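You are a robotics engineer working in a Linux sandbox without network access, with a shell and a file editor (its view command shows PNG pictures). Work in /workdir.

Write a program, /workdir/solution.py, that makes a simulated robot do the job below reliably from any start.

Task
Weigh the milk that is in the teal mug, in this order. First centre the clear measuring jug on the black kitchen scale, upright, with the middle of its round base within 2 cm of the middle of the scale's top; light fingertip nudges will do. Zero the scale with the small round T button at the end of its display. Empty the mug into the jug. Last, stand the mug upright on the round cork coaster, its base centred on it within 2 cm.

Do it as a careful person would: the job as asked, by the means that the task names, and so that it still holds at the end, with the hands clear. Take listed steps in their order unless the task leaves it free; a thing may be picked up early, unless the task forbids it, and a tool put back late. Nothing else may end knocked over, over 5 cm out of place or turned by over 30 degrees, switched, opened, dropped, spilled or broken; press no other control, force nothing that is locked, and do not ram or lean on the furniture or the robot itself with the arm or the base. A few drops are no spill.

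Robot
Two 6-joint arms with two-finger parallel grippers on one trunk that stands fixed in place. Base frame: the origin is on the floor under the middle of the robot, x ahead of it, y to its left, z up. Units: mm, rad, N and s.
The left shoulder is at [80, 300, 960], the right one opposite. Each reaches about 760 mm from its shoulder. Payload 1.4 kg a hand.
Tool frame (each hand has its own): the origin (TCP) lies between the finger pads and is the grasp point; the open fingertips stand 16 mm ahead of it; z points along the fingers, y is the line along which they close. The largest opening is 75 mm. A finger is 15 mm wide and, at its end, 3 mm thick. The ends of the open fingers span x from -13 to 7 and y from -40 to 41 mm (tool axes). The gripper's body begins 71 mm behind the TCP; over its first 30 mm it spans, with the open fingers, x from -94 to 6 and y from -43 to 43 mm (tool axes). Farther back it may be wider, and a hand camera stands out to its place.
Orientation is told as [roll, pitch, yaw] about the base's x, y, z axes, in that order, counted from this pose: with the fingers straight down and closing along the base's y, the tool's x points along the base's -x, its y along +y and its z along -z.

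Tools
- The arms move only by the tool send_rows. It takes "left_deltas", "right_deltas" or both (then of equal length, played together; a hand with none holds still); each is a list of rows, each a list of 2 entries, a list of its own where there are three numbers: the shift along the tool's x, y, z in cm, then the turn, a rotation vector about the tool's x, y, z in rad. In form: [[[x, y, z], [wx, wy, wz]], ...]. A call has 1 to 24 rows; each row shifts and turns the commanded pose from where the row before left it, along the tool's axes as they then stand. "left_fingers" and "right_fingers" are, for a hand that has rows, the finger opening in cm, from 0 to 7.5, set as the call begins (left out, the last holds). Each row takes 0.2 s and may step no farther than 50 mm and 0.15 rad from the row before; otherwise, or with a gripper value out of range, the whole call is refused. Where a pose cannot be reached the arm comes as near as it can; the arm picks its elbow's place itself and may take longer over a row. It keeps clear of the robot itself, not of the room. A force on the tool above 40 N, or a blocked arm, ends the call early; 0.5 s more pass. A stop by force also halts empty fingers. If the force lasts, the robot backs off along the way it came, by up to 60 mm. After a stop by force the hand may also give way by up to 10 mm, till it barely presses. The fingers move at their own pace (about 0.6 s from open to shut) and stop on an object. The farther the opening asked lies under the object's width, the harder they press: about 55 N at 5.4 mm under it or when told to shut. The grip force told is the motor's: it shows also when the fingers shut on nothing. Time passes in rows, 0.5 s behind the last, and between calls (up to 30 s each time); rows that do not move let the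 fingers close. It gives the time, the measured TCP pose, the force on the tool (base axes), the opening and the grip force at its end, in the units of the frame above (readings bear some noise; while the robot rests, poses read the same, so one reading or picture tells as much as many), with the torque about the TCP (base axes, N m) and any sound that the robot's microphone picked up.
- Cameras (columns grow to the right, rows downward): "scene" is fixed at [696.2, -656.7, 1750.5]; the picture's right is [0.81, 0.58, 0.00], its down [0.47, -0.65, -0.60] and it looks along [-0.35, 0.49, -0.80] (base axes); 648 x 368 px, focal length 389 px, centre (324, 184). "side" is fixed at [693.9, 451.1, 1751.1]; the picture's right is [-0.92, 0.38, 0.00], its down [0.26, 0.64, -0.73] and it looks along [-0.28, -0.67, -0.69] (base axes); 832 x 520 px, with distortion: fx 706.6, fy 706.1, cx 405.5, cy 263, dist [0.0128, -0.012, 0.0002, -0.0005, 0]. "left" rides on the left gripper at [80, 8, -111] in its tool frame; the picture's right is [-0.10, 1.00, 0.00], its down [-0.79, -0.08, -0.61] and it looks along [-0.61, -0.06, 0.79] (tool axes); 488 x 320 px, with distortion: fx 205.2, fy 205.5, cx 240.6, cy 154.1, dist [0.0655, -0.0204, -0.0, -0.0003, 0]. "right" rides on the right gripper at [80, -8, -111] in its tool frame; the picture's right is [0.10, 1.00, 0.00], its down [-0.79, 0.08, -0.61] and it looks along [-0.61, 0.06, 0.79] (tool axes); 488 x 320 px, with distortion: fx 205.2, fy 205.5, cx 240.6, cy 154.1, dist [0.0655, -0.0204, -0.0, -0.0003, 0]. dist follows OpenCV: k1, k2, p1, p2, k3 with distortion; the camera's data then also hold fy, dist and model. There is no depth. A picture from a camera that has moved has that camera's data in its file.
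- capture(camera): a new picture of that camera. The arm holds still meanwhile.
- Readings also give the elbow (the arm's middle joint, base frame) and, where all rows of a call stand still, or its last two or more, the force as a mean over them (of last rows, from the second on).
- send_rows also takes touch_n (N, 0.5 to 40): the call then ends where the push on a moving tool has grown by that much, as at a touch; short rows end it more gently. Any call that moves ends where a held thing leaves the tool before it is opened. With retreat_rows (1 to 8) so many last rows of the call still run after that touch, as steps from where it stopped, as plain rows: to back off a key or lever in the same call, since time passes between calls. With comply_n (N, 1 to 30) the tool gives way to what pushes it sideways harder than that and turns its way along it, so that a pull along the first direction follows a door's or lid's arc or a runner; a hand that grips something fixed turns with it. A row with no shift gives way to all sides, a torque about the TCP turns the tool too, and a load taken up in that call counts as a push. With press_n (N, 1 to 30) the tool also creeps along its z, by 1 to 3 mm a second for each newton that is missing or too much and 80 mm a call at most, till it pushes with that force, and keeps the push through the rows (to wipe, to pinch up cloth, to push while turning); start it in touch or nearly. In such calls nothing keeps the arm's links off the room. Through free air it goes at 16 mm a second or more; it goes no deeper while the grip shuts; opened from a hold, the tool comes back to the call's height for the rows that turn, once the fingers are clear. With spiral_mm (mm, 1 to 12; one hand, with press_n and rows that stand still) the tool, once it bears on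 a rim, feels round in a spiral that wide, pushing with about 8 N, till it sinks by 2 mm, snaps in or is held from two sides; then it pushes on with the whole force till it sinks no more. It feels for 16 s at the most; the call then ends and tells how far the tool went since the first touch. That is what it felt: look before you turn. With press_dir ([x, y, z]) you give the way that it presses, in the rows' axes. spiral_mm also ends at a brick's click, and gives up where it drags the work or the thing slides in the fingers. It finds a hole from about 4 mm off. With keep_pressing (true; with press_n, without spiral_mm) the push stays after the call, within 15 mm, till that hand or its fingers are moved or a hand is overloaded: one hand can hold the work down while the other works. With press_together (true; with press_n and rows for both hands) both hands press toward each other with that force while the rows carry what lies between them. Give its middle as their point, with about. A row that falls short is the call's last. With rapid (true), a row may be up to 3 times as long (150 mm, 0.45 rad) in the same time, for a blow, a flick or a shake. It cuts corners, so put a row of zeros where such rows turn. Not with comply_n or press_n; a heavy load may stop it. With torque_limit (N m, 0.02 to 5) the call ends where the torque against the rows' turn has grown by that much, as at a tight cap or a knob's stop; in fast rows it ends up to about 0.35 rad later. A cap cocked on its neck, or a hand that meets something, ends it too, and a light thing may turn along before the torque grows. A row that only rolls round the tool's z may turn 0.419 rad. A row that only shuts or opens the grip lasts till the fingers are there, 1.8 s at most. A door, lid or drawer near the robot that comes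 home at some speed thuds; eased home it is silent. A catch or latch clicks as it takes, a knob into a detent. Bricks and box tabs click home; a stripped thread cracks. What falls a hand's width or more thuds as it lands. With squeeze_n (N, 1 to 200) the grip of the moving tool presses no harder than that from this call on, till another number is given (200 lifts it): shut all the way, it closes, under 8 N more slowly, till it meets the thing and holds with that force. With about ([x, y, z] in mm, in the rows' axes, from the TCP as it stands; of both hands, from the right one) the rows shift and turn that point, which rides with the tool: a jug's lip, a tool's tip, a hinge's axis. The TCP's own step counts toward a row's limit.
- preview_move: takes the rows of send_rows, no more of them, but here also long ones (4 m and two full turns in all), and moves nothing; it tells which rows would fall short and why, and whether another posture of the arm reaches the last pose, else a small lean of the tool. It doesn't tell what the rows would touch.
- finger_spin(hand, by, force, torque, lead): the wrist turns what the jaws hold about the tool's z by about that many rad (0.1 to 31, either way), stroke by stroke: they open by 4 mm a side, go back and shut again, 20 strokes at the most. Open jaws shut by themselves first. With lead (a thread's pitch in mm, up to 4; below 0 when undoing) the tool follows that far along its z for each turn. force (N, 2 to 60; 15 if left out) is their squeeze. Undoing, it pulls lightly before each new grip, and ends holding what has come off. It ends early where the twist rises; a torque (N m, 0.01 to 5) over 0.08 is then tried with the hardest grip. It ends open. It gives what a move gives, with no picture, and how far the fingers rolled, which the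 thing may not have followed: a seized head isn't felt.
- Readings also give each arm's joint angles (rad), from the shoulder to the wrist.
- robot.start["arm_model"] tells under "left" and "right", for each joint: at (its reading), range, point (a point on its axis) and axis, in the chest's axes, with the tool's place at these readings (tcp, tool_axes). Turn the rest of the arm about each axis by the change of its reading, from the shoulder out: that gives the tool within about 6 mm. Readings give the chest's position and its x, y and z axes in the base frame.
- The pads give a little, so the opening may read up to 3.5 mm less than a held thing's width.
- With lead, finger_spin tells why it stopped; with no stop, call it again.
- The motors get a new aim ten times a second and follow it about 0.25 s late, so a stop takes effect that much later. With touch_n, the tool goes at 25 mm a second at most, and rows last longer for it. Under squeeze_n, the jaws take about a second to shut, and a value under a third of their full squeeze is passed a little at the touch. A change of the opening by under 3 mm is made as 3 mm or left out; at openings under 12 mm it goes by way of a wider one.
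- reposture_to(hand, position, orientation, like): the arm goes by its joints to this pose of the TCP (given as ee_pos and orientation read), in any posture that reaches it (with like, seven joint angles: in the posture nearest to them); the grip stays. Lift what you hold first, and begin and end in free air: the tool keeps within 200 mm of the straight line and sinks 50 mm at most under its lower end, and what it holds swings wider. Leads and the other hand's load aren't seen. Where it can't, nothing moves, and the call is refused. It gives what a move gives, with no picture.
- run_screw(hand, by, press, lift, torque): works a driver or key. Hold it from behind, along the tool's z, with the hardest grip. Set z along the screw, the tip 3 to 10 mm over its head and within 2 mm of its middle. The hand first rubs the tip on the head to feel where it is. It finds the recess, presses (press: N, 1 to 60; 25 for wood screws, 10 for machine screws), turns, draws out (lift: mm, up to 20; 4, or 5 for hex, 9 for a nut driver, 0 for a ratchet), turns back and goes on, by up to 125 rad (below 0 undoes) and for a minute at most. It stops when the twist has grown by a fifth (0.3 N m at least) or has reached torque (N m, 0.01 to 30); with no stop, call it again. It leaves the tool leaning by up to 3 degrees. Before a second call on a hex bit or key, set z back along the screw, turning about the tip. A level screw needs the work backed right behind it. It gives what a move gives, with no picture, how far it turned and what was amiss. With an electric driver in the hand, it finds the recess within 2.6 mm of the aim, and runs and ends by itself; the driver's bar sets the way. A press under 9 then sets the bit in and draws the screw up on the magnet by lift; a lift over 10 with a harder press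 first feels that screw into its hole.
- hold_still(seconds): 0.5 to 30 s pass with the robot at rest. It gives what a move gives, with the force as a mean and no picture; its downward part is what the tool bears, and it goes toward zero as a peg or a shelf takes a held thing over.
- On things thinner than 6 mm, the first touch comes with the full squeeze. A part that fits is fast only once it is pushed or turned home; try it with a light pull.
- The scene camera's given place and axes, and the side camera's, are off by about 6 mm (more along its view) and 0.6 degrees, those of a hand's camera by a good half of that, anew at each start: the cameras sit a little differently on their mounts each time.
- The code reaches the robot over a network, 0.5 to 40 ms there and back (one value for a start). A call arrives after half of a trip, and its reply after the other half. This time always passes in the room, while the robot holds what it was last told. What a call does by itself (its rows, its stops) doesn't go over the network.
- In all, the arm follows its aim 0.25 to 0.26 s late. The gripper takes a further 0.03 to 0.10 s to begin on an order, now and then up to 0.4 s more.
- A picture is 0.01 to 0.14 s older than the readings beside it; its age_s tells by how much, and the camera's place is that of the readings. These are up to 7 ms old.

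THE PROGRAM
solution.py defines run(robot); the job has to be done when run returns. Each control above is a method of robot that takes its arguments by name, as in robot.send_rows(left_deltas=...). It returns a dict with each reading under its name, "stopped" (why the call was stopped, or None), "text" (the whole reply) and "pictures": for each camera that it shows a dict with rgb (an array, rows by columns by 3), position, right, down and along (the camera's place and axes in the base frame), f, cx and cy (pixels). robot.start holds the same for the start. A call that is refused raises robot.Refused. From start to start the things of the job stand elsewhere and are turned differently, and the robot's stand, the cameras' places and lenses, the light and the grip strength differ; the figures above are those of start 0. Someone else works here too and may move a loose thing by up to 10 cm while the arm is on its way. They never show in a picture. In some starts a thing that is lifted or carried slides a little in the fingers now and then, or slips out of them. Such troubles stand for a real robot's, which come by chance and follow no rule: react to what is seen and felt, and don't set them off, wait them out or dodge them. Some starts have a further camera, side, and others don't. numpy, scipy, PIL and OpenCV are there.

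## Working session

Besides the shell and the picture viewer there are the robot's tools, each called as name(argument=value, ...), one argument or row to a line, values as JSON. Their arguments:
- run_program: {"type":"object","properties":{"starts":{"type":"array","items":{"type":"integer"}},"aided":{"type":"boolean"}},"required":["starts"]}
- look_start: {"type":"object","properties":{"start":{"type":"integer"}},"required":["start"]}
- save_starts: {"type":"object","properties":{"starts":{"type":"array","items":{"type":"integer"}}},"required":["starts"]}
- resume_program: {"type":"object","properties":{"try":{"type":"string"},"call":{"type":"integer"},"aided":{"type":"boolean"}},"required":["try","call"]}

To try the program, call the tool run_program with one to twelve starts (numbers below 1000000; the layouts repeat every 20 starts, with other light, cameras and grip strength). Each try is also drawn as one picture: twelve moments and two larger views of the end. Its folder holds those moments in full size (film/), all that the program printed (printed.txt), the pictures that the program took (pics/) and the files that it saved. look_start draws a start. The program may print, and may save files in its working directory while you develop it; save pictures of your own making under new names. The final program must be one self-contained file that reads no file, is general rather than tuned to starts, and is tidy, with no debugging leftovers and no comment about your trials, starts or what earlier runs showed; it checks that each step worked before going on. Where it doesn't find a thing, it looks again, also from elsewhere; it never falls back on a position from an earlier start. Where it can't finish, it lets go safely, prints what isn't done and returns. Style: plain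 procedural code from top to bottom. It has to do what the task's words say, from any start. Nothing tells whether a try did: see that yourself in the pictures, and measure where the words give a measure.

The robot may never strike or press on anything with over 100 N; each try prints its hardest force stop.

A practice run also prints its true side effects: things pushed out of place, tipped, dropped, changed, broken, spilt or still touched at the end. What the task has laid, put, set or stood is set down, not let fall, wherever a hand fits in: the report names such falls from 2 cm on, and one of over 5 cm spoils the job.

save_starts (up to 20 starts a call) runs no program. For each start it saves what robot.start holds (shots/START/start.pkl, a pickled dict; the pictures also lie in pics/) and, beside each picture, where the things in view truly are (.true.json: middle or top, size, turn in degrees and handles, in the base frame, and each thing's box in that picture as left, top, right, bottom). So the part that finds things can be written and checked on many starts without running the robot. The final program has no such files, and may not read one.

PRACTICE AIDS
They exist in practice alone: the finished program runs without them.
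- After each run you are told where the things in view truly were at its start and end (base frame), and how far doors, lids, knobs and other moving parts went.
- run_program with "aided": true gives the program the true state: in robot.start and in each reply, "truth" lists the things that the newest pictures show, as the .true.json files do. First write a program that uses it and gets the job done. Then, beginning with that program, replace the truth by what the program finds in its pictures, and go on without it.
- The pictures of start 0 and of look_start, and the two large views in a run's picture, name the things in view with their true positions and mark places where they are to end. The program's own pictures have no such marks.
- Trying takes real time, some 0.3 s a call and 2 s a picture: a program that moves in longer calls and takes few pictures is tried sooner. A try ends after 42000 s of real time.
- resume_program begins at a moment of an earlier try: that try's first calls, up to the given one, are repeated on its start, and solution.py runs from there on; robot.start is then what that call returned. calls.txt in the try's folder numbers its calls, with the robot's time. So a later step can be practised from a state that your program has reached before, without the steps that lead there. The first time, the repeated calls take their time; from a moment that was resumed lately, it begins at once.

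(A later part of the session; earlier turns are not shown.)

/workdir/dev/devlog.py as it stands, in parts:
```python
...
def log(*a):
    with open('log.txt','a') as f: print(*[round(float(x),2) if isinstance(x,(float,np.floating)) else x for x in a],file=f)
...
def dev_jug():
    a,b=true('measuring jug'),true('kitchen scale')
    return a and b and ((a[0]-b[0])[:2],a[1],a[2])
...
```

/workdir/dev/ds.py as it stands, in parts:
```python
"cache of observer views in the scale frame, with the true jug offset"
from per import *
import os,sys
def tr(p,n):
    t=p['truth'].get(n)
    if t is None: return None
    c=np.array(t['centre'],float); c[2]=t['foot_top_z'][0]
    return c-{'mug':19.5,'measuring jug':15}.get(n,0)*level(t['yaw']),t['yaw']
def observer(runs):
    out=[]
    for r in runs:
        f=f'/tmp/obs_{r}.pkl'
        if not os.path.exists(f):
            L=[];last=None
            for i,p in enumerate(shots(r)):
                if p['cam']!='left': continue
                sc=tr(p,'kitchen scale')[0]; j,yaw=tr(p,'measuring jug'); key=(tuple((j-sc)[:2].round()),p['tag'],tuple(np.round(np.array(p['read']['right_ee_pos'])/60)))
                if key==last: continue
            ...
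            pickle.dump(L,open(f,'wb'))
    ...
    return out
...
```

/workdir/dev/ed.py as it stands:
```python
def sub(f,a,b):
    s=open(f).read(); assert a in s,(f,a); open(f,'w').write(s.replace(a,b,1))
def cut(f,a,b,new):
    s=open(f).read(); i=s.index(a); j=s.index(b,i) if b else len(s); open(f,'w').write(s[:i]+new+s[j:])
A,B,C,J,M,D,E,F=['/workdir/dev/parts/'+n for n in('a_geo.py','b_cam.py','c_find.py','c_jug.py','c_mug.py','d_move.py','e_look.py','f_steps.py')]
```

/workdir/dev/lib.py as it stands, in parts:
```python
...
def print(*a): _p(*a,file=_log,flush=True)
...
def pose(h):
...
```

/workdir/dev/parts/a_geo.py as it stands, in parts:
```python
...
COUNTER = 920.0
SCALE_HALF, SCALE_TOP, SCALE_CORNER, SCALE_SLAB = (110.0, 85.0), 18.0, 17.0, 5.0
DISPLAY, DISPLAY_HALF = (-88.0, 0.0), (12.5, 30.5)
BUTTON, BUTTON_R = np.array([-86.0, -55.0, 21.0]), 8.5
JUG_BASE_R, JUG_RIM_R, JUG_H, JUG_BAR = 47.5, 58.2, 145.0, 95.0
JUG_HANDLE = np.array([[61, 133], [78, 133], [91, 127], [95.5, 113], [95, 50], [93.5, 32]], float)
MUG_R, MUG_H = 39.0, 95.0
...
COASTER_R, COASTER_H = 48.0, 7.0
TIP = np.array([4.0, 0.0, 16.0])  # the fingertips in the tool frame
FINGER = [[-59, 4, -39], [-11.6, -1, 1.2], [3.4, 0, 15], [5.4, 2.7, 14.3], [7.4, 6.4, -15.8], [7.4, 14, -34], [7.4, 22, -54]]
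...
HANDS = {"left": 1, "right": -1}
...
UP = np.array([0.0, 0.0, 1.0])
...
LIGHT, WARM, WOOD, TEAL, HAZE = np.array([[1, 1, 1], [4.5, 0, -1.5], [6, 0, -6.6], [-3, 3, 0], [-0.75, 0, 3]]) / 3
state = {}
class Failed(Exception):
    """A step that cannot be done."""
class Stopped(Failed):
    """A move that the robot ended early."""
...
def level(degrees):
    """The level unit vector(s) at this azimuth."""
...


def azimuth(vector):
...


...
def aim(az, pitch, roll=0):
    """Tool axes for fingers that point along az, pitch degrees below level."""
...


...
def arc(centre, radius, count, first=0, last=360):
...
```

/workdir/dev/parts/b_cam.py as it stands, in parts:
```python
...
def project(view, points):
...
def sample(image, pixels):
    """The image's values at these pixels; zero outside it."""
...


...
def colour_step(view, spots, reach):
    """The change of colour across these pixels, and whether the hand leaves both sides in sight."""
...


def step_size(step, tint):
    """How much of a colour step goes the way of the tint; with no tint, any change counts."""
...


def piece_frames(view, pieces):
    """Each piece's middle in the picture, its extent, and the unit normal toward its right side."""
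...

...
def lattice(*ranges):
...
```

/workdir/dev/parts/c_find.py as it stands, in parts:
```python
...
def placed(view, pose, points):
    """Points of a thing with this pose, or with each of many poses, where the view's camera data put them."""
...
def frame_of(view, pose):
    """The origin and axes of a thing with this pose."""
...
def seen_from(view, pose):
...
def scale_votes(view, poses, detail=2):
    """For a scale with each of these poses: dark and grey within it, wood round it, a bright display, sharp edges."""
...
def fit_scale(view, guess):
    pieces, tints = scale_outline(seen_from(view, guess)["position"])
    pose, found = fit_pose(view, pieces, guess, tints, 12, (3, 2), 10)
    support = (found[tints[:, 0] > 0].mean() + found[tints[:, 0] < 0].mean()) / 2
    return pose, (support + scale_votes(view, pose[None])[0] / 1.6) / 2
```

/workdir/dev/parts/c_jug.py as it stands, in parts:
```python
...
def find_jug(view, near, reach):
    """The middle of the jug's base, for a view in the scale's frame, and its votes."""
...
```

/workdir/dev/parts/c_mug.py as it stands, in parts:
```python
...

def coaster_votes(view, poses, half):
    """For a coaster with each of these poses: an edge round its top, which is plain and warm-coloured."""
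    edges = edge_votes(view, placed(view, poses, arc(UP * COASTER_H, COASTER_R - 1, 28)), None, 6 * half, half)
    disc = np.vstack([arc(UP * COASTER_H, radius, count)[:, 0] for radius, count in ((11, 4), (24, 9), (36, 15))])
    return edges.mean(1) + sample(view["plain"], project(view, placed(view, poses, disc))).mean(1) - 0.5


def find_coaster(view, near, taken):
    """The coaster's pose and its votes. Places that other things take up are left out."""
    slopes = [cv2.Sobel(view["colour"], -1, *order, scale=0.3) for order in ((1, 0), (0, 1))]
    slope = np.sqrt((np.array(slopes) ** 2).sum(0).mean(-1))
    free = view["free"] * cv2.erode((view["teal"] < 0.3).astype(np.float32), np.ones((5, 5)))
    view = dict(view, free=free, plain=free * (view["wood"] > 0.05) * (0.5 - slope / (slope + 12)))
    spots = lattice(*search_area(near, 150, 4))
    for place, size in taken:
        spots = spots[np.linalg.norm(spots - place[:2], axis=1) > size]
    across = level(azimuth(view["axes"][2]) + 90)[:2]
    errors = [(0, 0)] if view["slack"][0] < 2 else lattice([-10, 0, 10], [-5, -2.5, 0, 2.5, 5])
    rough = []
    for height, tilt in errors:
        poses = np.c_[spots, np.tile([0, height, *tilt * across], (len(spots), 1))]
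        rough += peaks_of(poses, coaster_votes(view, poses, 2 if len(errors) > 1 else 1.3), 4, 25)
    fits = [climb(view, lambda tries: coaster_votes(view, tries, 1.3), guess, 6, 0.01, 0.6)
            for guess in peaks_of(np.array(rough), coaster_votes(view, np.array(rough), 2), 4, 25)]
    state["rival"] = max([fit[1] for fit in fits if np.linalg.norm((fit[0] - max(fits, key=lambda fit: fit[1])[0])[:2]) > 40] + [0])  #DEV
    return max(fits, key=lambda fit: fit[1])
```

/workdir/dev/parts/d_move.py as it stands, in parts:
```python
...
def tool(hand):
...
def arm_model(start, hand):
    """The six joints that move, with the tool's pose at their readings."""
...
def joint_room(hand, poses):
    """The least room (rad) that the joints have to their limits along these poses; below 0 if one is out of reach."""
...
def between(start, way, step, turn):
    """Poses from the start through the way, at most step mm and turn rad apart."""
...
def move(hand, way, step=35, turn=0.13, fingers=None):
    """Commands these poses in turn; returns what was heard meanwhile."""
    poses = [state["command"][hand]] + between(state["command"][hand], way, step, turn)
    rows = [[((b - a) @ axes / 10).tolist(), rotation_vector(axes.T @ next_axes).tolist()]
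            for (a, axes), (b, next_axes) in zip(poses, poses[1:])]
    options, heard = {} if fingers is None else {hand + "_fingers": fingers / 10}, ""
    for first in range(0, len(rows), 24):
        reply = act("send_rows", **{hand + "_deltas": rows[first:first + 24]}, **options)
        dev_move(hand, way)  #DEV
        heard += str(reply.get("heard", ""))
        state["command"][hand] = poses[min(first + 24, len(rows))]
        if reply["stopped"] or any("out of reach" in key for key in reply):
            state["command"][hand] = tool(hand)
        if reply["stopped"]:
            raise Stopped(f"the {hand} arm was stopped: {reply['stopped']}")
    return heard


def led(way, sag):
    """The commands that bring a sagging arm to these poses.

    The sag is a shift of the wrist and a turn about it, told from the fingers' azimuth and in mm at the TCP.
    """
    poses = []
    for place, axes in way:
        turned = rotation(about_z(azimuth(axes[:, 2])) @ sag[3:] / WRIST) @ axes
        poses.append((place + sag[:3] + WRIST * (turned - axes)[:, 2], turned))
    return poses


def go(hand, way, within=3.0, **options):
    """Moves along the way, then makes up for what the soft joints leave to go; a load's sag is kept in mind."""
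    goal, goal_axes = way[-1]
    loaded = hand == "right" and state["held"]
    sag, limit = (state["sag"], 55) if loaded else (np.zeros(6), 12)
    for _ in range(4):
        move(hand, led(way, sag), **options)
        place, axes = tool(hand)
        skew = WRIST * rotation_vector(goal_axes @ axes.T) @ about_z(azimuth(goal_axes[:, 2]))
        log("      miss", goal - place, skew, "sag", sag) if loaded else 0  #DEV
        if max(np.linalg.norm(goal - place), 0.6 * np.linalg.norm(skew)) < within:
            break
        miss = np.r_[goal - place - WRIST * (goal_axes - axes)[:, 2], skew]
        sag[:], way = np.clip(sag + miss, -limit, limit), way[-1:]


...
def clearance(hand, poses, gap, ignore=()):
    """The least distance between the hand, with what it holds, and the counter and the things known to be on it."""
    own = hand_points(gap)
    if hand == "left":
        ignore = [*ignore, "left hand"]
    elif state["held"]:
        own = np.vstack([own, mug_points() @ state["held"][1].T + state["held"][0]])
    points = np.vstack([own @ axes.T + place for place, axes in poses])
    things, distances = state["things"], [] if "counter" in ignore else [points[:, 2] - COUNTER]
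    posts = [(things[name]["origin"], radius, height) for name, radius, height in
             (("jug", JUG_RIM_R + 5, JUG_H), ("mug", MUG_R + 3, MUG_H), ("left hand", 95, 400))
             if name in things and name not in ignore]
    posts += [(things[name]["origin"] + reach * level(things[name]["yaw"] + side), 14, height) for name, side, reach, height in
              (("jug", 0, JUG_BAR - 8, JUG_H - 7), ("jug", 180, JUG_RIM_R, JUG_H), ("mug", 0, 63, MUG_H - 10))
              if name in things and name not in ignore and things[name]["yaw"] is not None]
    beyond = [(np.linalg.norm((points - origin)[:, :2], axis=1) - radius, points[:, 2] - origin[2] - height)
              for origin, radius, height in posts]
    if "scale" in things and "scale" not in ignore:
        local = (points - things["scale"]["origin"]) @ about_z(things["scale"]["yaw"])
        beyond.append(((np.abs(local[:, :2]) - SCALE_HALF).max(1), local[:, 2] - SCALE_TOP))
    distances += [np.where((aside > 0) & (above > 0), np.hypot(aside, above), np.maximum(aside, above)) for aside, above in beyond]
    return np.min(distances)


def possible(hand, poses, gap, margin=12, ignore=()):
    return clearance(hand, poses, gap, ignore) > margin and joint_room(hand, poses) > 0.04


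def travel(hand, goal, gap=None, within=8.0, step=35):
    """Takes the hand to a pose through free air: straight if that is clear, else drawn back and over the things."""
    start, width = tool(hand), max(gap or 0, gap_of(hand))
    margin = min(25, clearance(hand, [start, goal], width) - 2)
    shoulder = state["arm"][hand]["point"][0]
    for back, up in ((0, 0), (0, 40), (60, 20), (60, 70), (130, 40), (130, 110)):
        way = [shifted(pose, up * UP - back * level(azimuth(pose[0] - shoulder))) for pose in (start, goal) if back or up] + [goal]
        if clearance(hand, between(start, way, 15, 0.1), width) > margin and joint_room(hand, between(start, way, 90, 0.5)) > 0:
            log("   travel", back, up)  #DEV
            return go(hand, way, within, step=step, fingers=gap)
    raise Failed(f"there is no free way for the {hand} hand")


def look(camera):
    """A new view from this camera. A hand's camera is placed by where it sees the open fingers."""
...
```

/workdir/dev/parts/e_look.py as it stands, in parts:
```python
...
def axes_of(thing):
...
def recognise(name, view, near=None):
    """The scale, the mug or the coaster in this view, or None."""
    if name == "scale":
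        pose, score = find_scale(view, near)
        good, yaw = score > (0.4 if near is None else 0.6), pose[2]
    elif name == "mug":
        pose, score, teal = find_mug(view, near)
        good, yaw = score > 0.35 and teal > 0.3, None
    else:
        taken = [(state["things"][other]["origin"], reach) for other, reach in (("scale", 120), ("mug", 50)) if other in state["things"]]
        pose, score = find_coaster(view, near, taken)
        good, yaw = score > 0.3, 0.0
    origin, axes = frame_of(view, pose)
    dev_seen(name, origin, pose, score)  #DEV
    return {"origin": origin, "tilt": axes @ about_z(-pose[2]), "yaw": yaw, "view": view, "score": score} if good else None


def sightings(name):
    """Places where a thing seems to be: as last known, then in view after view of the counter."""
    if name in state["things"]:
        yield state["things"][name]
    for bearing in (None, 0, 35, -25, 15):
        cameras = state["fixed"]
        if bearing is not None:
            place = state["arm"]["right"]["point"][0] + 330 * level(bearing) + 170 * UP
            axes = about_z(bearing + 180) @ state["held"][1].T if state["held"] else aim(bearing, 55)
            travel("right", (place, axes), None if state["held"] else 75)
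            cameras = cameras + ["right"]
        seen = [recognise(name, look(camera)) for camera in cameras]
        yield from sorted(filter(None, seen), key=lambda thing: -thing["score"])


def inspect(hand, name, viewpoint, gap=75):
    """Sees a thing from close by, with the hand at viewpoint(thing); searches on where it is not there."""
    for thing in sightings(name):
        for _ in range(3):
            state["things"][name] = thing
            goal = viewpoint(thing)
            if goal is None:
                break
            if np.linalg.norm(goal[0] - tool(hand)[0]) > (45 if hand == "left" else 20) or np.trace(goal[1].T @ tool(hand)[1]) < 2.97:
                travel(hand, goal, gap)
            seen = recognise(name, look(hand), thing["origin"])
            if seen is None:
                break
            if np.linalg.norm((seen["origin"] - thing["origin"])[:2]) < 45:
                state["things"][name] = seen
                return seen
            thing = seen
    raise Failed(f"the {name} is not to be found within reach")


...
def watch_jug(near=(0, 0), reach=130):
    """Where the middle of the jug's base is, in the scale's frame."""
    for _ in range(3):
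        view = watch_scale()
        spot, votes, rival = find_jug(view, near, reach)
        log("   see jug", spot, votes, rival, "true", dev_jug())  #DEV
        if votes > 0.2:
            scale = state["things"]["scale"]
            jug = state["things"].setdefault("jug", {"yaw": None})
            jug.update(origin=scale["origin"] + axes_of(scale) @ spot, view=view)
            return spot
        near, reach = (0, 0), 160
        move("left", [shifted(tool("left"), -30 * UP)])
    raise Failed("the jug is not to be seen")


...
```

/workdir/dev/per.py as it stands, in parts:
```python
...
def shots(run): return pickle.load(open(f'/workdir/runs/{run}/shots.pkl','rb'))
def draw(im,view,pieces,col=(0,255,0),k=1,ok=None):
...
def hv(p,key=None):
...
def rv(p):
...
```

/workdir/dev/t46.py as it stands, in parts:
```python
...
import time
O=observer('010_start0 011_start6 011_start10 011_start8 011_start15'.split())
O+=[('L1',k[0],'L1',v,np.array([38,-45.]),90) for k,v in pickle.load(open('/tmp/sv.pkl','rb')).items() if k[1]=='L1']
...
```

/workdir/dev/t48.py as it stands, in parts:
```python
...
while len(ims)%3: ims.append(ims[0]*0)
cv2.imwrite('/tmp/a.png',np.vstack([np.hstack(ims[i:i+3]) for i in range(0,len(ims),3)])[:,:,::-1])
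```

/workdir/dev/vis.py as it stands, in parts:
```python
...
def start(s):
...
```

```bash
cd /workdir/dev && cat > t49.py <<'EOF'
from ds import *
import time,sys
H=[]
for run,idx in (('009_start0',(54,56,58,59,61,72)),('010_start0',(58,60,61)),('011_start6',(32,38,39,43)),('011_start8',(34,36)),('011_start15',(42,49,54,58,64))):
    S=shots(run)
    for i in idx: H.append((run[2:]+'_%d'%i,rv(S[i]),tr(S[i],'coaster')[0],(run,i) not in(('009_start0',54),('011_start6',38))))
Fx=[]
for s in range(0,40):
    d,T=start(s)
    for cam in('scene','side'):
        if cam in d['pictures'] and (cam=='scene' or s%3==0):
            c=np.r_[T['coaster']['centre'][:2],920]; Fx.append((f'{s}{cam}',hv(d['pictures'][cam]),c,True))
sat=lambda x,c:x/(x+c)
def variant(var):
    def votes(view,poses,half):
        rim=placed(view,poses,arc(UP*COASTER_H,COASTER_R-1,28)); m,al,n=piece_frames(view,rim)
        s,c=colour_step(view,m,half*n); g=step_size(s,None)
        if 't' in var:
            t=n[...,::-1]*[1,-1]; g=np.maximum(g-.7*step_size(colour_step(view,m,half*t)[0],None),0)
        if 'i' in var:
            g=np.maximum(g-.7*step_size(colour_step(view,m-(2*half+.5)*n,half*n)[0],None),0)
        if 's' in var:
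            facing=azimuth(view['position']-placed(view,poses.mean(0),np.zeros(3))); near=np.cos(np.radians((np.arange(28)+.5)*360/28-facing))>.5
            g=np.where(near&(s@LIGHT>0),0,g)
        e=(c*sat(g,(3 if 'l' in var else 6)*half)).mean(1)
        disc=np.vstack([arc(UP*COASTER_H,r,k)[:,0] for r,k in((11,4),(24,9),(36,15))]); top=project(view,placed(view,poses,disc))
        out=e+sample(view['plain'],top).mean(1)-.5+.5
        if 'c' in var:
            col=sample(view['colour'],top)+10; h=(col[...,1]-col[...,2]*.6)/(col[...,0]-col[...,2]*.6+5); out=out+.1-2*np.minimum(h.std(1),.2)
        return out-.5
    return votes
for var in sys.argv[1:]:
    coaster_votes=variant(var); o=[var]
    for D in (H,Fx):
        R=[];bad=[]
        for n,v,c,vis in D:
            x,q=find_coaster(v,c,[]); ok=np.linalg.norm((frame_of(v,x)[0]-c)[:2])<22
            R.append((q if ok else np.nan,state['rival'] if ok else q))
            if vis and not ok: bad.append(n)
        R=np.array(R); o+=['| true p10/med %.2f %.2f false med/max %.2f %.2f'%(np.nanpercentile(R[:,0],10),np.nanmedian(R[:,0]),np.median(R[:,1]),R[:,1].max()),bad]
    print(*o,flush=True)
EOF
(OMP_NUM_THREADS=1 python t49.py - t i s > /tmp/o1 2>&1 &  OMP_NUM_THREADS=1 python t49.py c l til tsl > /tmp/o2 2>&1; wait); cat /tmp/o1 /tmp/o2
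```

```text
- | true p10/med 0.37 0.40 false med/max 0.29 0.36 ['9_start0_59', '9_start0_61'] | true p10/med 0.36 0.46 false med/max 0.23 0.44 ['6scene', '12side', '15side', '23scene']
t | true p10/med 0.37 0.40 false med/max 0.29 0.36 ['9_start0_59', '9_start0_61'] | true p10/med 0.36 0.46 false med/max 0.23 0.44 ['6scene', '12side', '15side', '23scene']
i | true p10/med 0.37 0.40 false med/max 0.29 0.36 ['9_start0_59', '9_start0_61'] | true p10/med 0.36 0.46 false med/max 0.23 0.44 ['6scene', '12side', '15side', '23scene']
s | true p10/med 0.37 0.40 false med/max 0.29 0.36 ['9_start0_59', '9_start0_61'] | true p10/med 0.36 0.46 false med/max 0.23 0.44 ['6scene', '12side', '15side', '23scene']
c | true p10/med 0.37 0.40 false med/max 0.29 0.36 ['9_start0_59', '9_start0_61'] | true p10/med 0.36 0.46 false med/max 0.23 0.44 ['6scene', '12side', '15side', '23scene']
l | true p10/med 0.37 0.40 false med/max 0.29 0.36 ['9_start0_59', '9_start0_61'] | true p10/med 0.36 0.46 false med/max 0.23 0.44 ['6scene', '12side', '15side', '23scene']
til | true p10/med 0.37 0.40 false med/max 0.29 0.36 ['9_start0_59', '9_start0_61'] | true p10/med 0.36 0.46 false med/max 0.23 0.44 ['6scene', '12side', '15side', '23scene']
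tsl | true p10/med 0.37 0.40 false med/max 0.29 0.36 ['9_start0_59', '9_start0_61'] | true p10/med 0.36 0.46 false med/max 0.23 0.44 ['6scene', '12side', '15side', '23scene']
```

```bash
cd /workdir/dev && sed -i 's/    coaster_votes=variant(var); o=\[var\]/    import per; per.coaster_votes=variant(var); o=[var]/' t49.py && (OMP_NUM_THREADS=1 python t49.py t i s ts > /tmp/o1 2>&1 &  OMP_NUM_THREADS=1 python t49.py c l til tsl > /tmp/o2 2>&1; wait); cat /tmp/o1 /tmp/o2
```

```text
t | true p10/med 0.24 0.35 false med/max 0.20 0.30 [] | true p10/med 0.32 0.42 false med/max 0.10 0.39 ['6scene', '12side', '15side', '25scene']
i | true p10/med 0.29 0.36 false med/max 0.19 0.31 ['0_start0_61'] | true p10/med 0.33 0.44 false med/max 0.12 0.43 ['12side', '15side', '23scene', '25scene']
s | true p10/med 0.35 0.40 false med/max 0.26 0.36 ['9_start0_61'] | true p10/med 0.33 0.45 false med/max 0.18 0.44 ['6scene', '12side', '15side', '23scene']
ts | true p10/med 0.28 0.36 false med/max 0.18 0.30 ['9_start0_61'] | true p10/med 0.30 0.42 false med/max 0.08 0.39 ['6scene', '12side', '15side', '25scene']
c | true p10/med 0.41 0.45 false med/max 0.34 0.43 ['9_start0_59', '9_start0_61', '0_start0_61'] | true p10/med 0.45 0.53 false med/max 0.24 0.52 ['6scene', '9side', '12side', '15side', '23scene', '25scene', '26scene']
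l | true p10/med 0.48 0.51 false med/max 0.41 0.47 ['9_start0_59', '9_start0_61'] | true p10/med 0.47 0.55 false med/max 0.35 0.53 ['6scene', '12side', '15side', '23scene', '26scene']
til | true p10/med 0.29 0.41 false med/max 0.22 0.35 [] | true p10/med 0.35 0.49 false med/max 0.09 0.46 ['12side', '15side', '25scene']
tsl | true p10/med 0.42 0.47 false med/max 0.30 0.41 ['9_start0_59', '9_start0_61'] | true p10/med 0.36 0.50 false med/max 0.18 0.48 ['6scene', '12side', '25scene']
```

```bash
cd /workdir/dev && python - <<'EOF'
from ed import *
cut(M,"def coaster_votes","def find_coaster",'''def coaster_votes(view, poses, half):
    """For a coaster with each of these poses: a clean edge round its top, which is plain and warm-coloured."""
    middle, _, normal = piece_frames(view, placed(view, poses, arc(UP * COASTER_H, COASTER_R - 1, 28)))
    step, clear = colour_step(view, middle, half * normal)
    along = colour_step(view, middle, half * normal[..., ::-1] * [1, -1])[0]
    within = colour_step(view, middle - (2 * half + 0.5) * normal, half * normal)[0]
    edge = clear * np.maximum(step_size(step, None) - 0.7 * (step_size(along, None) + step_size(within, None)), 0)
    disc = np.vstack([arc(UP * COASTER_H, radius, count)[:, 0] for radius, count in ((11, 4), (24, 9), (36, 15))])
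    return (edge / (edge + 3 * half)).mean(1) + sample(view["plain"], project(view, placed(view, poses, disc))).mean(1) - 0.5


''')
EOF
cat > t50.py <<'EOF'
exec(open('t49.py').read().split('sat=lambda')[0])
ims=[]
for n,v,c,vis in H+Fx:
    x,q=find_coaster(v,c,[]); e=frame_of(v,x)[0]-c; ok=np.linalg.norm(e[:2])<22
    if n[1]=='_': print(n,e.round(),'%.2f %.2f'%(q,state['rival']),end='; ')
    if vis and (not ok or q<.3 or state['rival']>.3):
        k=3 if n[1]!='_' else 2
        im=cv2.resize(np.clip(v['colour'],0,255).astype(np.uint8),None,fx=k,fy=k,interpolation=cv2.INTER_CUBIC); draw(im,seen_from(v,x),arc(UP*7,47,24),k=k)
        u=(project(v,c)*k).astype(int); im=np.pad(im,((300,300),(300,300),(0,0)))[u[1]+100:u[1]+500,u[0]+100:u[0]+500].copy()
        cv2.putText(im,f'{n} {q:.2f} {state["rival"]:.2f}',(5,20),0,.6,(0,255,0),2); ims.append(im)
ims=ims[:15]
while len(ims)%5: ims.append(ims[0]*0)
cv2.imwrite('/tmp/a.png',np.vstack([np.hstack(ims[i:i+5]) for i in range(0,len(ims),5)])[:,:,::-1])
EOF
OMP_NUM_THREADS=1 python t50.py | sed 's/  */ /g'
```

```text
9_start0_54 [ 157. -145. 13.] 0.03 0.02; 9_start0_56 [ 0. -5. 9.] 0.44 0.22; 9_start0_58 [-0. -7. 9.] 0.61 0.00; 9_start0_59 [ 2. -3. 9.] 0.29 0.28; 9_start0_61 [ 1. -5. 8.] 0.27 0.25; 9_start0_72 [-1. -3. 10.] 0.51 0.28; 0_start0_58 [ 2. -5. 9.] 0.48 0.17; 0_start0_60 [ 3. -6. 8.] 0.47 0.21; 0_start0_61 [-1. -2. 8.] 0.24 0.22; 1_start6_32 [-2. 6. -9.] 0.37 0.29; 1_start6_38 [187. 99. 26.] 0.15 0.09; 1_start6_39 [-3. 4. -8.] 0.48 0.29; 1_start6_43 [-2. 6. -9.] 0.39 0.16; 1_start8_34 [1. 4. 1.] 0.53 0.35; 1_start8_36 [0. 5. 1.] 0.50 0.22; 1_start15_42 [-2. -1. -1.] 0.34 0.21; 1_start15_49 [-2. 1. -1.] 0.32 0.20; 1_start15_54 [-4. 2. 1.] 0.39 0.23; 1_start15_58 [-0. 1. -1.] 0.40 0.25; 1_start15_64 [-2. 2. -0.]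 0.41 0.24; 
```

View /tmp/a.png

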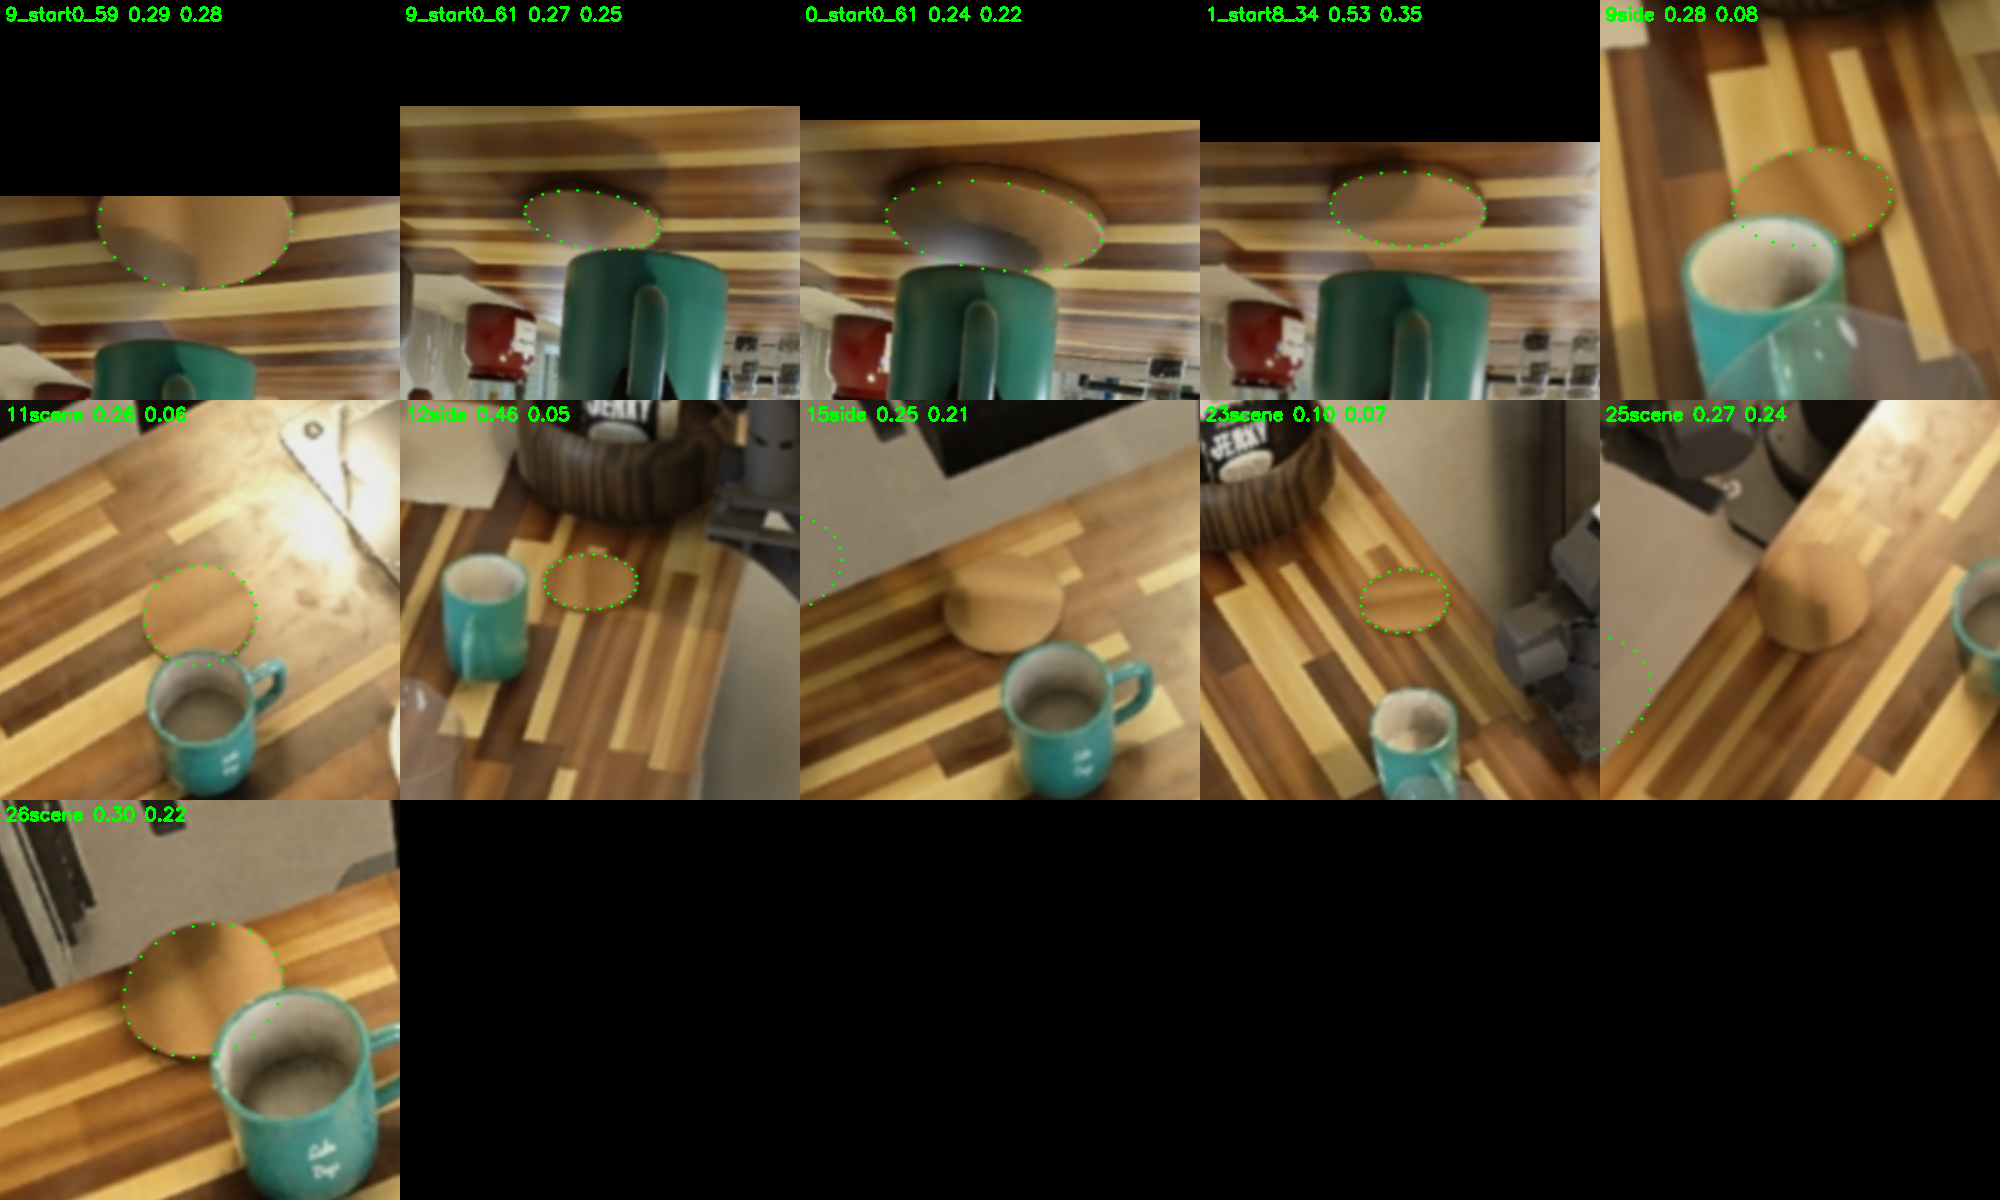

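```bash
cd /workdir/dev && python - <<'EOF'
from ed import *
sub(M,'(view["wood"] > 0.05)','(view["wood"] > 0.45 * view["woodiness"])')
EOF
cat > t51.py <<'EOF'
exec(open('t49.py').read().split('sat=lambda')[0])
for D,near in((H,1),(Fx,0)):
  o=[]
  for n,v,c,vis in D:
    x,q=find_coaster(v,c if near else None,[]); e=frame_of(v,x)[0]-c; ok=np.linalg.norm(e[:2])<30
    if near or not ok or q<.3 or state['rival']>.2: o.append('%s %s%.2f/%.2f'%(n,'' if ok else 'BAD ',q,state['rival']))
  print('; '.join(o))
EOF
cat > t52.py <<'EOF'
from ds import *
O=observer('010_start0 011_start6 011_start10 011_start8 011_start15'.split())
ims=[]
for r,i,tg,v,j,yaw in O:
    g=lattice(DISPLAY[0]+np.arange(-14,14.1,.5),np.arange(-33,33.1,.5),[SCALE_TOP]); im=sample(v['light'],project(v,g)).reshape(57,133)[::-1,::-1]
    spots=lattice(np.arange(-6,6.1)+DISPLAY[0],np.arange(-27,27.1),[SCALE_TOP]); L=sample(v['light'],project(v,spots)).reshape(13,-1)
    ink=np.flatnonzero(L.min(0)<.72*np.percentile(L,75)); w=np.ptp(ink) if len(ink) else -1
    im=cv2.cvtColor(np.clip(cv2.resize(im,None,fx=1.2,fy=1.2),0,255).astype(np.uint8),cv2.COLOR_GRAY2BGR); im=np.pad(im,((16,0),(0,4),(0,0))); cv2.putText(im,f'{r[9:]} {i} w{w}',(2,12),0,.45,(0,255,0),1); ims.append(im)
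while len(ims)%9: ims.append(ims[0]*0)
cv2.imwrite('/tmp/a.png',np.vstack([np.hstack(ims[i:i+9]) for i in range(0,len(ims),9)]))
EOF
(OMP_NUM_THREADS=1 python t51.py & OMP_NUM_THREADS=1 python t52.py; wait)
```

```text
9_start0_54 BAD 0.03/0.00; 9_start0_56 0.44/0.22; 9_start0_58 0.61/0.00; 9_start0_59 0.29/0.28; 9_start0_61 0.27/0.25; 9_start0_72 0.51/0.28; 0_start0_58 0.48/0.17; 0_start0_60 0.47/0.20; 0_start0_61 0.23/0.19; 1_start6_32 0.37/0.29; 1_start6_38 BAD 0.09/0.05; 1_start6_39 0.48/0.29; 1_start6_43 0.39/0.16; 1_start8_34 0.53/0.35; 1_start8_36 0.50/0.22; 1_start15_42 0.33/0.21; 1_start15_49 0.32/0.20; 1_start15_54 0.39/0.23; 1_start15_58 0.40/0.25; 1_start15_64 0.41/0.24
0scene 0.55/0.27; 1scene 0.60/0.21; 2scene 0.55/0.26; 3scene 0.43/0.25; 4scene 0.50/0.23; 5scene 0.44/0.24; 6scene BAD 0.32/0.32; 7scene 0.52/0.26; 9scene 0.52/0.27; 9side 0.29/0.21; 11scene 0.26/0.26; 12scene 0.54/0.23; 12side 0.46/0.25; 13scene 0.59/0.24; 14scene 0.57/0.21; 15side 0.21/0.21; 16scene 0.50/0.22; 19scene 0.51/0.30; 20scene 0.55/0.27; 21scene 0.59/0.20; 21side 0.51/0.27; 22scene 0.51/0.26; 23scene BAD 0.21/0.21; 24scene 0.43/0.34; 25scene BAD 0.29/0.24; 26scene 0.30/0.27; 27scene 0.37/0.23; 28scene 0.59/0.21; 29scene 0.51/0.21; 30scene 0.43/0.22; 31scene 0.45/0.23; 32scene 0.55/0.29; 34scene 0.54/0.27; 35scene 0.42/0.23; 36scene 0.43/0.24; 37scene 0.48/0.25; 38scene 0.47/0.24
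```

View /tmp/a.png

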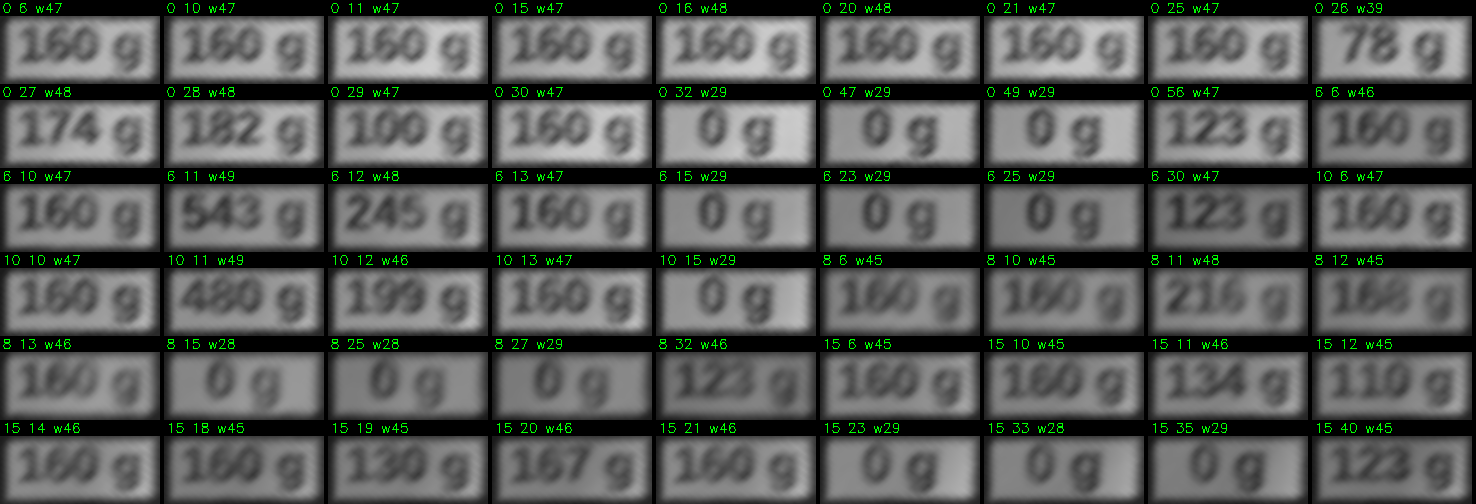

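```bash
cd /workdir/dev && ls ../runs/011_start8 && python - <<'EOF'
from ed import *
# ---- display
sub(C,'''    return pose, (support + scale_votes(view, pose[None])[0] / 1.6) / 2
''','''    return pose, (support + scale_votes(view, pose[None])[0] / 1.6) / 2


def digits_shown(view):
    """How many digits the display shows, by the width of its writing; 0 if it cannot be read."""
    spots = lattice(DISPLAY[0] + np.arange(-6, 7), np.arange(-27, 28), [SCALE_TOP])
    light = sample(view["light"], project(view, spots)).reshape(13, -1)
    ink = np.flatnonzero((light < 0.8 * cv2.morphologyEx(light, cv2.MORPH_CLOSE, np.ones((1, 11)))).any(0))
    return max(0, round((np.ptp(ink) - 19) / 9)) if len(ink) else 0
''')
# ---- arms
sub(D,'''        if reply["stopped"] or any("out of reach" in key for key in reply):
            state["command"][hand] = tool(hand)
        if reply["stopped"]:
            raise Stopped(f"the {hand} arm was stopped: {reply['stopped']}")
''','''        if reply["stopped"]:
            state["command"][hand] = tool(hand)
            raise Stopped(f"the {hand} arm was stopped: {reply['stopped']}")
        if any("out of reach" in key for key in reply):
            state["command"][hand] = led([tool(hand)], sag_of(hand))[0]
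''')
sub(D,'''def led(way, sag):''','''def sag_of(hand):
    return state["sag"] if hand == "right" and state["held"] else np.zeros(6)


def led(way, sag):''')
sub(D,'''    loaded = hand == "right" and state["held"]
    sag, limit = (state["sag"], 55) if loaded else (np.zeros(6), 12)
''','''    sag = sag_of(hand)
    limit = 55 if sag.any() else 12
''')
sub(D,'"sag", sag) if loaded else 0','"sag", sag) if limit > 12 else 0')
cut(D,'''    things, distances = state''','''    if "scale" in things''','''    things, beyond = state["things"], []
    for name, part, side, reach, radius, height in POSTS:
        if name in things and (part or name) not in ignore and (not part or things[name]["yaw"] is not None):
            local = points - things[name]["origin"] - (reach * level(things[name]["yaw"] + side) if part else 0)
            beyond.append((np.hypot(local[:, 0], local[:, 1]) - radius, local[:, 2] - height))
    if "counter" not in ignore:
        beyond.append((-np.inf, points[:, 2] - COUNTER))
''')
cut(D,'''    distances += [np.where''','''def possible''','''    return min(np.where((aside > 0) & (above > 0), np.hypot(aside, above), np.maximum(aside, above)).min()
               for aside, above in beyond)


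''')
sub(D,'''and joint_room(hand, poses) > 0.04''','''and joint_room(hand, led(poses, sag_of(hand))) > 0.06''')
sub(D,'''        if clearance(hand, between(start, way, 15, 0.1), width) > margin and joint_room(hand, between(start, way, 90, 0.5)) > 0:
''','''        if (clearance(hand, between(start, way, 15, 0.1), width) > margin
                and joint_room(hand, led(between(start, way, 90, 0.5), sag_of(hand))) > 0):
''')
sub(D,"((0, 0), (0, 40), (60, 20), (60, 70), (130, 40), (130, 110))","((0, 0), (0, 40), (60, 0), (60, 30), (60, 70), (130, 0), (130, 40), (130, 110))")
sub(A,'''TIP = np.array''','''# Upright cylinders that the hands keep clear of: the thing, its part, the part's bearing from the
# handle and its distance from the middle, then the radius and the height.
POSTS = [("jug", None, 0, 0, 63, JUG_H), ("jug", "jug handle", 0, 87, 14, 138), ("jug", "spout", 180, 58, 14, JUG_H),
         ("mug", None, 0, 0, 42, MUG_H), ("mug", "mug handle", 0, 63, 14, 85), ("left hand", None, 0, 0, 95, 400)]
TIP = np.array''')
sub(A,"JUG_BASE_R, JUG_RIM_R, JUG_H, JUG_BAR = 47.5, 58.2, 145.0, 95.0","JUG_BASE_R, JUG_RIM_R, JUG_H = 47.5, 58.2, 145.0")
# ---- looking
sub(E,'good, yaw = score > 0.3, 0.0','good, yaw = score > (0.35 if near is None else 0.24), 0.0')
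cut(E,'def sightings','def inspect','''def sightings(hand, name):
    """Places where a thing seems to be: as last known, then in view after view, with the hand drawn back to look too."""
    if name in state["things"]:
        yield state["things"][name]
    for bearing in (None, 0, 25, -25, 50):
        cameras = state["fixed"]
        if bearing is not None:
            az = -HANDS[hand] * bearing
            lookout = state["arm"][hand]["point"][0] * [1, 1, 0] + 220 * level(az) + (COUNTER + 170) * UP, aim(az, 75)
            if not possible(hand, [lookout], 75, 25):
                continue
            travel(hand, lookout, None if sag_of(hand).any() else 75)
            cameras = cameras + [hand]
        seen = [recognise(name, look(camera)) for camera in cameras]
        yield from sorted(filter(None, seen), key=lambda thing: -thing["score"])


def locate(hand, name):
    for thing in sightings(hand, name):
        state["things"][name] = thing
        return thing
    raise Failed(f"the {name} is nowhere to be seen")


''')
sub(E,'for thing in sightings(name):\n        for _','for thing in sightings(hand, name):\n        for _')
sub(E,'''        spot, votes, rival = find_jug(view, near, reach)
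        log("   see jug", spot, votes, rival, "true", dev_jug())  #DEV
        if votes > 0.2:''','''        spot, votes = find_jug(view, near, reach)
        log("   see jug", spot, votes, state["rival"], "true", dev_jug(), "digits", digits_shown(view))  #DEV
        if votes > 0.3:''')
sub(E,'jug.update(origin=scale["origin"] + axes_of(scale) @ spot, view=view)','jug["origin"] = scale["origin"] + axes_of(scale) @ spot')
EOF
cat > t53.py <<'EOF'
from ds import *
O=observer('010_start0 011_start6 011_start10 011_start8 011_start15'.split())
print(''.join(str(digits_shown(o[3])) for o in O))
d,T=start(0); state.update(arm={h:arm_model(d,h) for h in HANDS},sag=np.array([-5,0,10.,0,-18,0]),held=None,things={})
for h in HANDS:
  print(state['arm'][h]['point'][0])
  for R,z,p in((220,170,75),(220,150,70),(200,170,75),(240,170,70),(220,190,70)):
    print(h,R,z,p,[round(joint_room(h,led([(state["arm"][h]["point"][0] * [1, 1, 0] + R * level(-HANDS[h]*b) + (COUNTER + z) * UP, aim(-HANDS[h]*b, p))],state['sag']*k)),2) for k in(0,1) for b in(0,25,-25,50)])
EOF
OMP_NUM_THREADS=1 python t53.py | sed 's/np.float64//g'; sed -n 1,40p ../runs/011_start8/calls.txt | cut -c1-150 | head -5
```

```text
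calls.txt
film
film.png
log.txt
pics
printed.txt
shots.pkl
solution.py
state28.pkl
state37.pkl
state39.pkl
state51.pkl
state67.pkl
state8.pkl
state81.pkl
state89.pkl
333333332333311133333311133333313333311133333333331113
[ 60.  300.1 919.1]
left 220 170 75 [(0.0), (0.0), (0.0), (0.0), (0.03), (0.03), (0.03), (0.03)]
left 220 150 70 [(0.16), (0.16), (0.16), (0.16), (0.19), (0.19), (0.19), (0.19)]
left 200 170 75 [-1.0, -1.0, -1.0, -1.0, (0.01), (0.01), (0.01), (0.02)]
left 240 170 70 [(0.1), (0.1), (0.1), (0.1), (0.13), (0.13), (0.13), (0.13)]
left 220 190 70 [(0.0), (0.0), (0.0), (0.0), (0.03), (0.03), (0.03), (0.03)]
[  60.  -299.9  919.1]
right 220 170 75 [(0.0), (0.0), (0.0), (0.0), (0.03), (0.03), (0.03), (0.03)]
right 220 150 70 [(0.16), (0.16), (0.16), (0.16), (0.19), (0.19), (0.19), (0.19)]
right 200 170 75 [-1.0, -1.0, -1.0, -1.0, (0.01), (0.01), (0.01), (0.02)]
right 240 170 70 [(0.1), (0.1), (0.1), (0.1), (0.13), (0.13), (0.13), (0.13)]
right 220 190 70 [(0.0), (0.0), (0.0), (0.0), (0.03), (0.03), (0.03), (0.03)]
1 0.0 s capture
2 1.8 s capture
3 3.4 s capture
4 3.9 s capture
5 4.2 s capture
```

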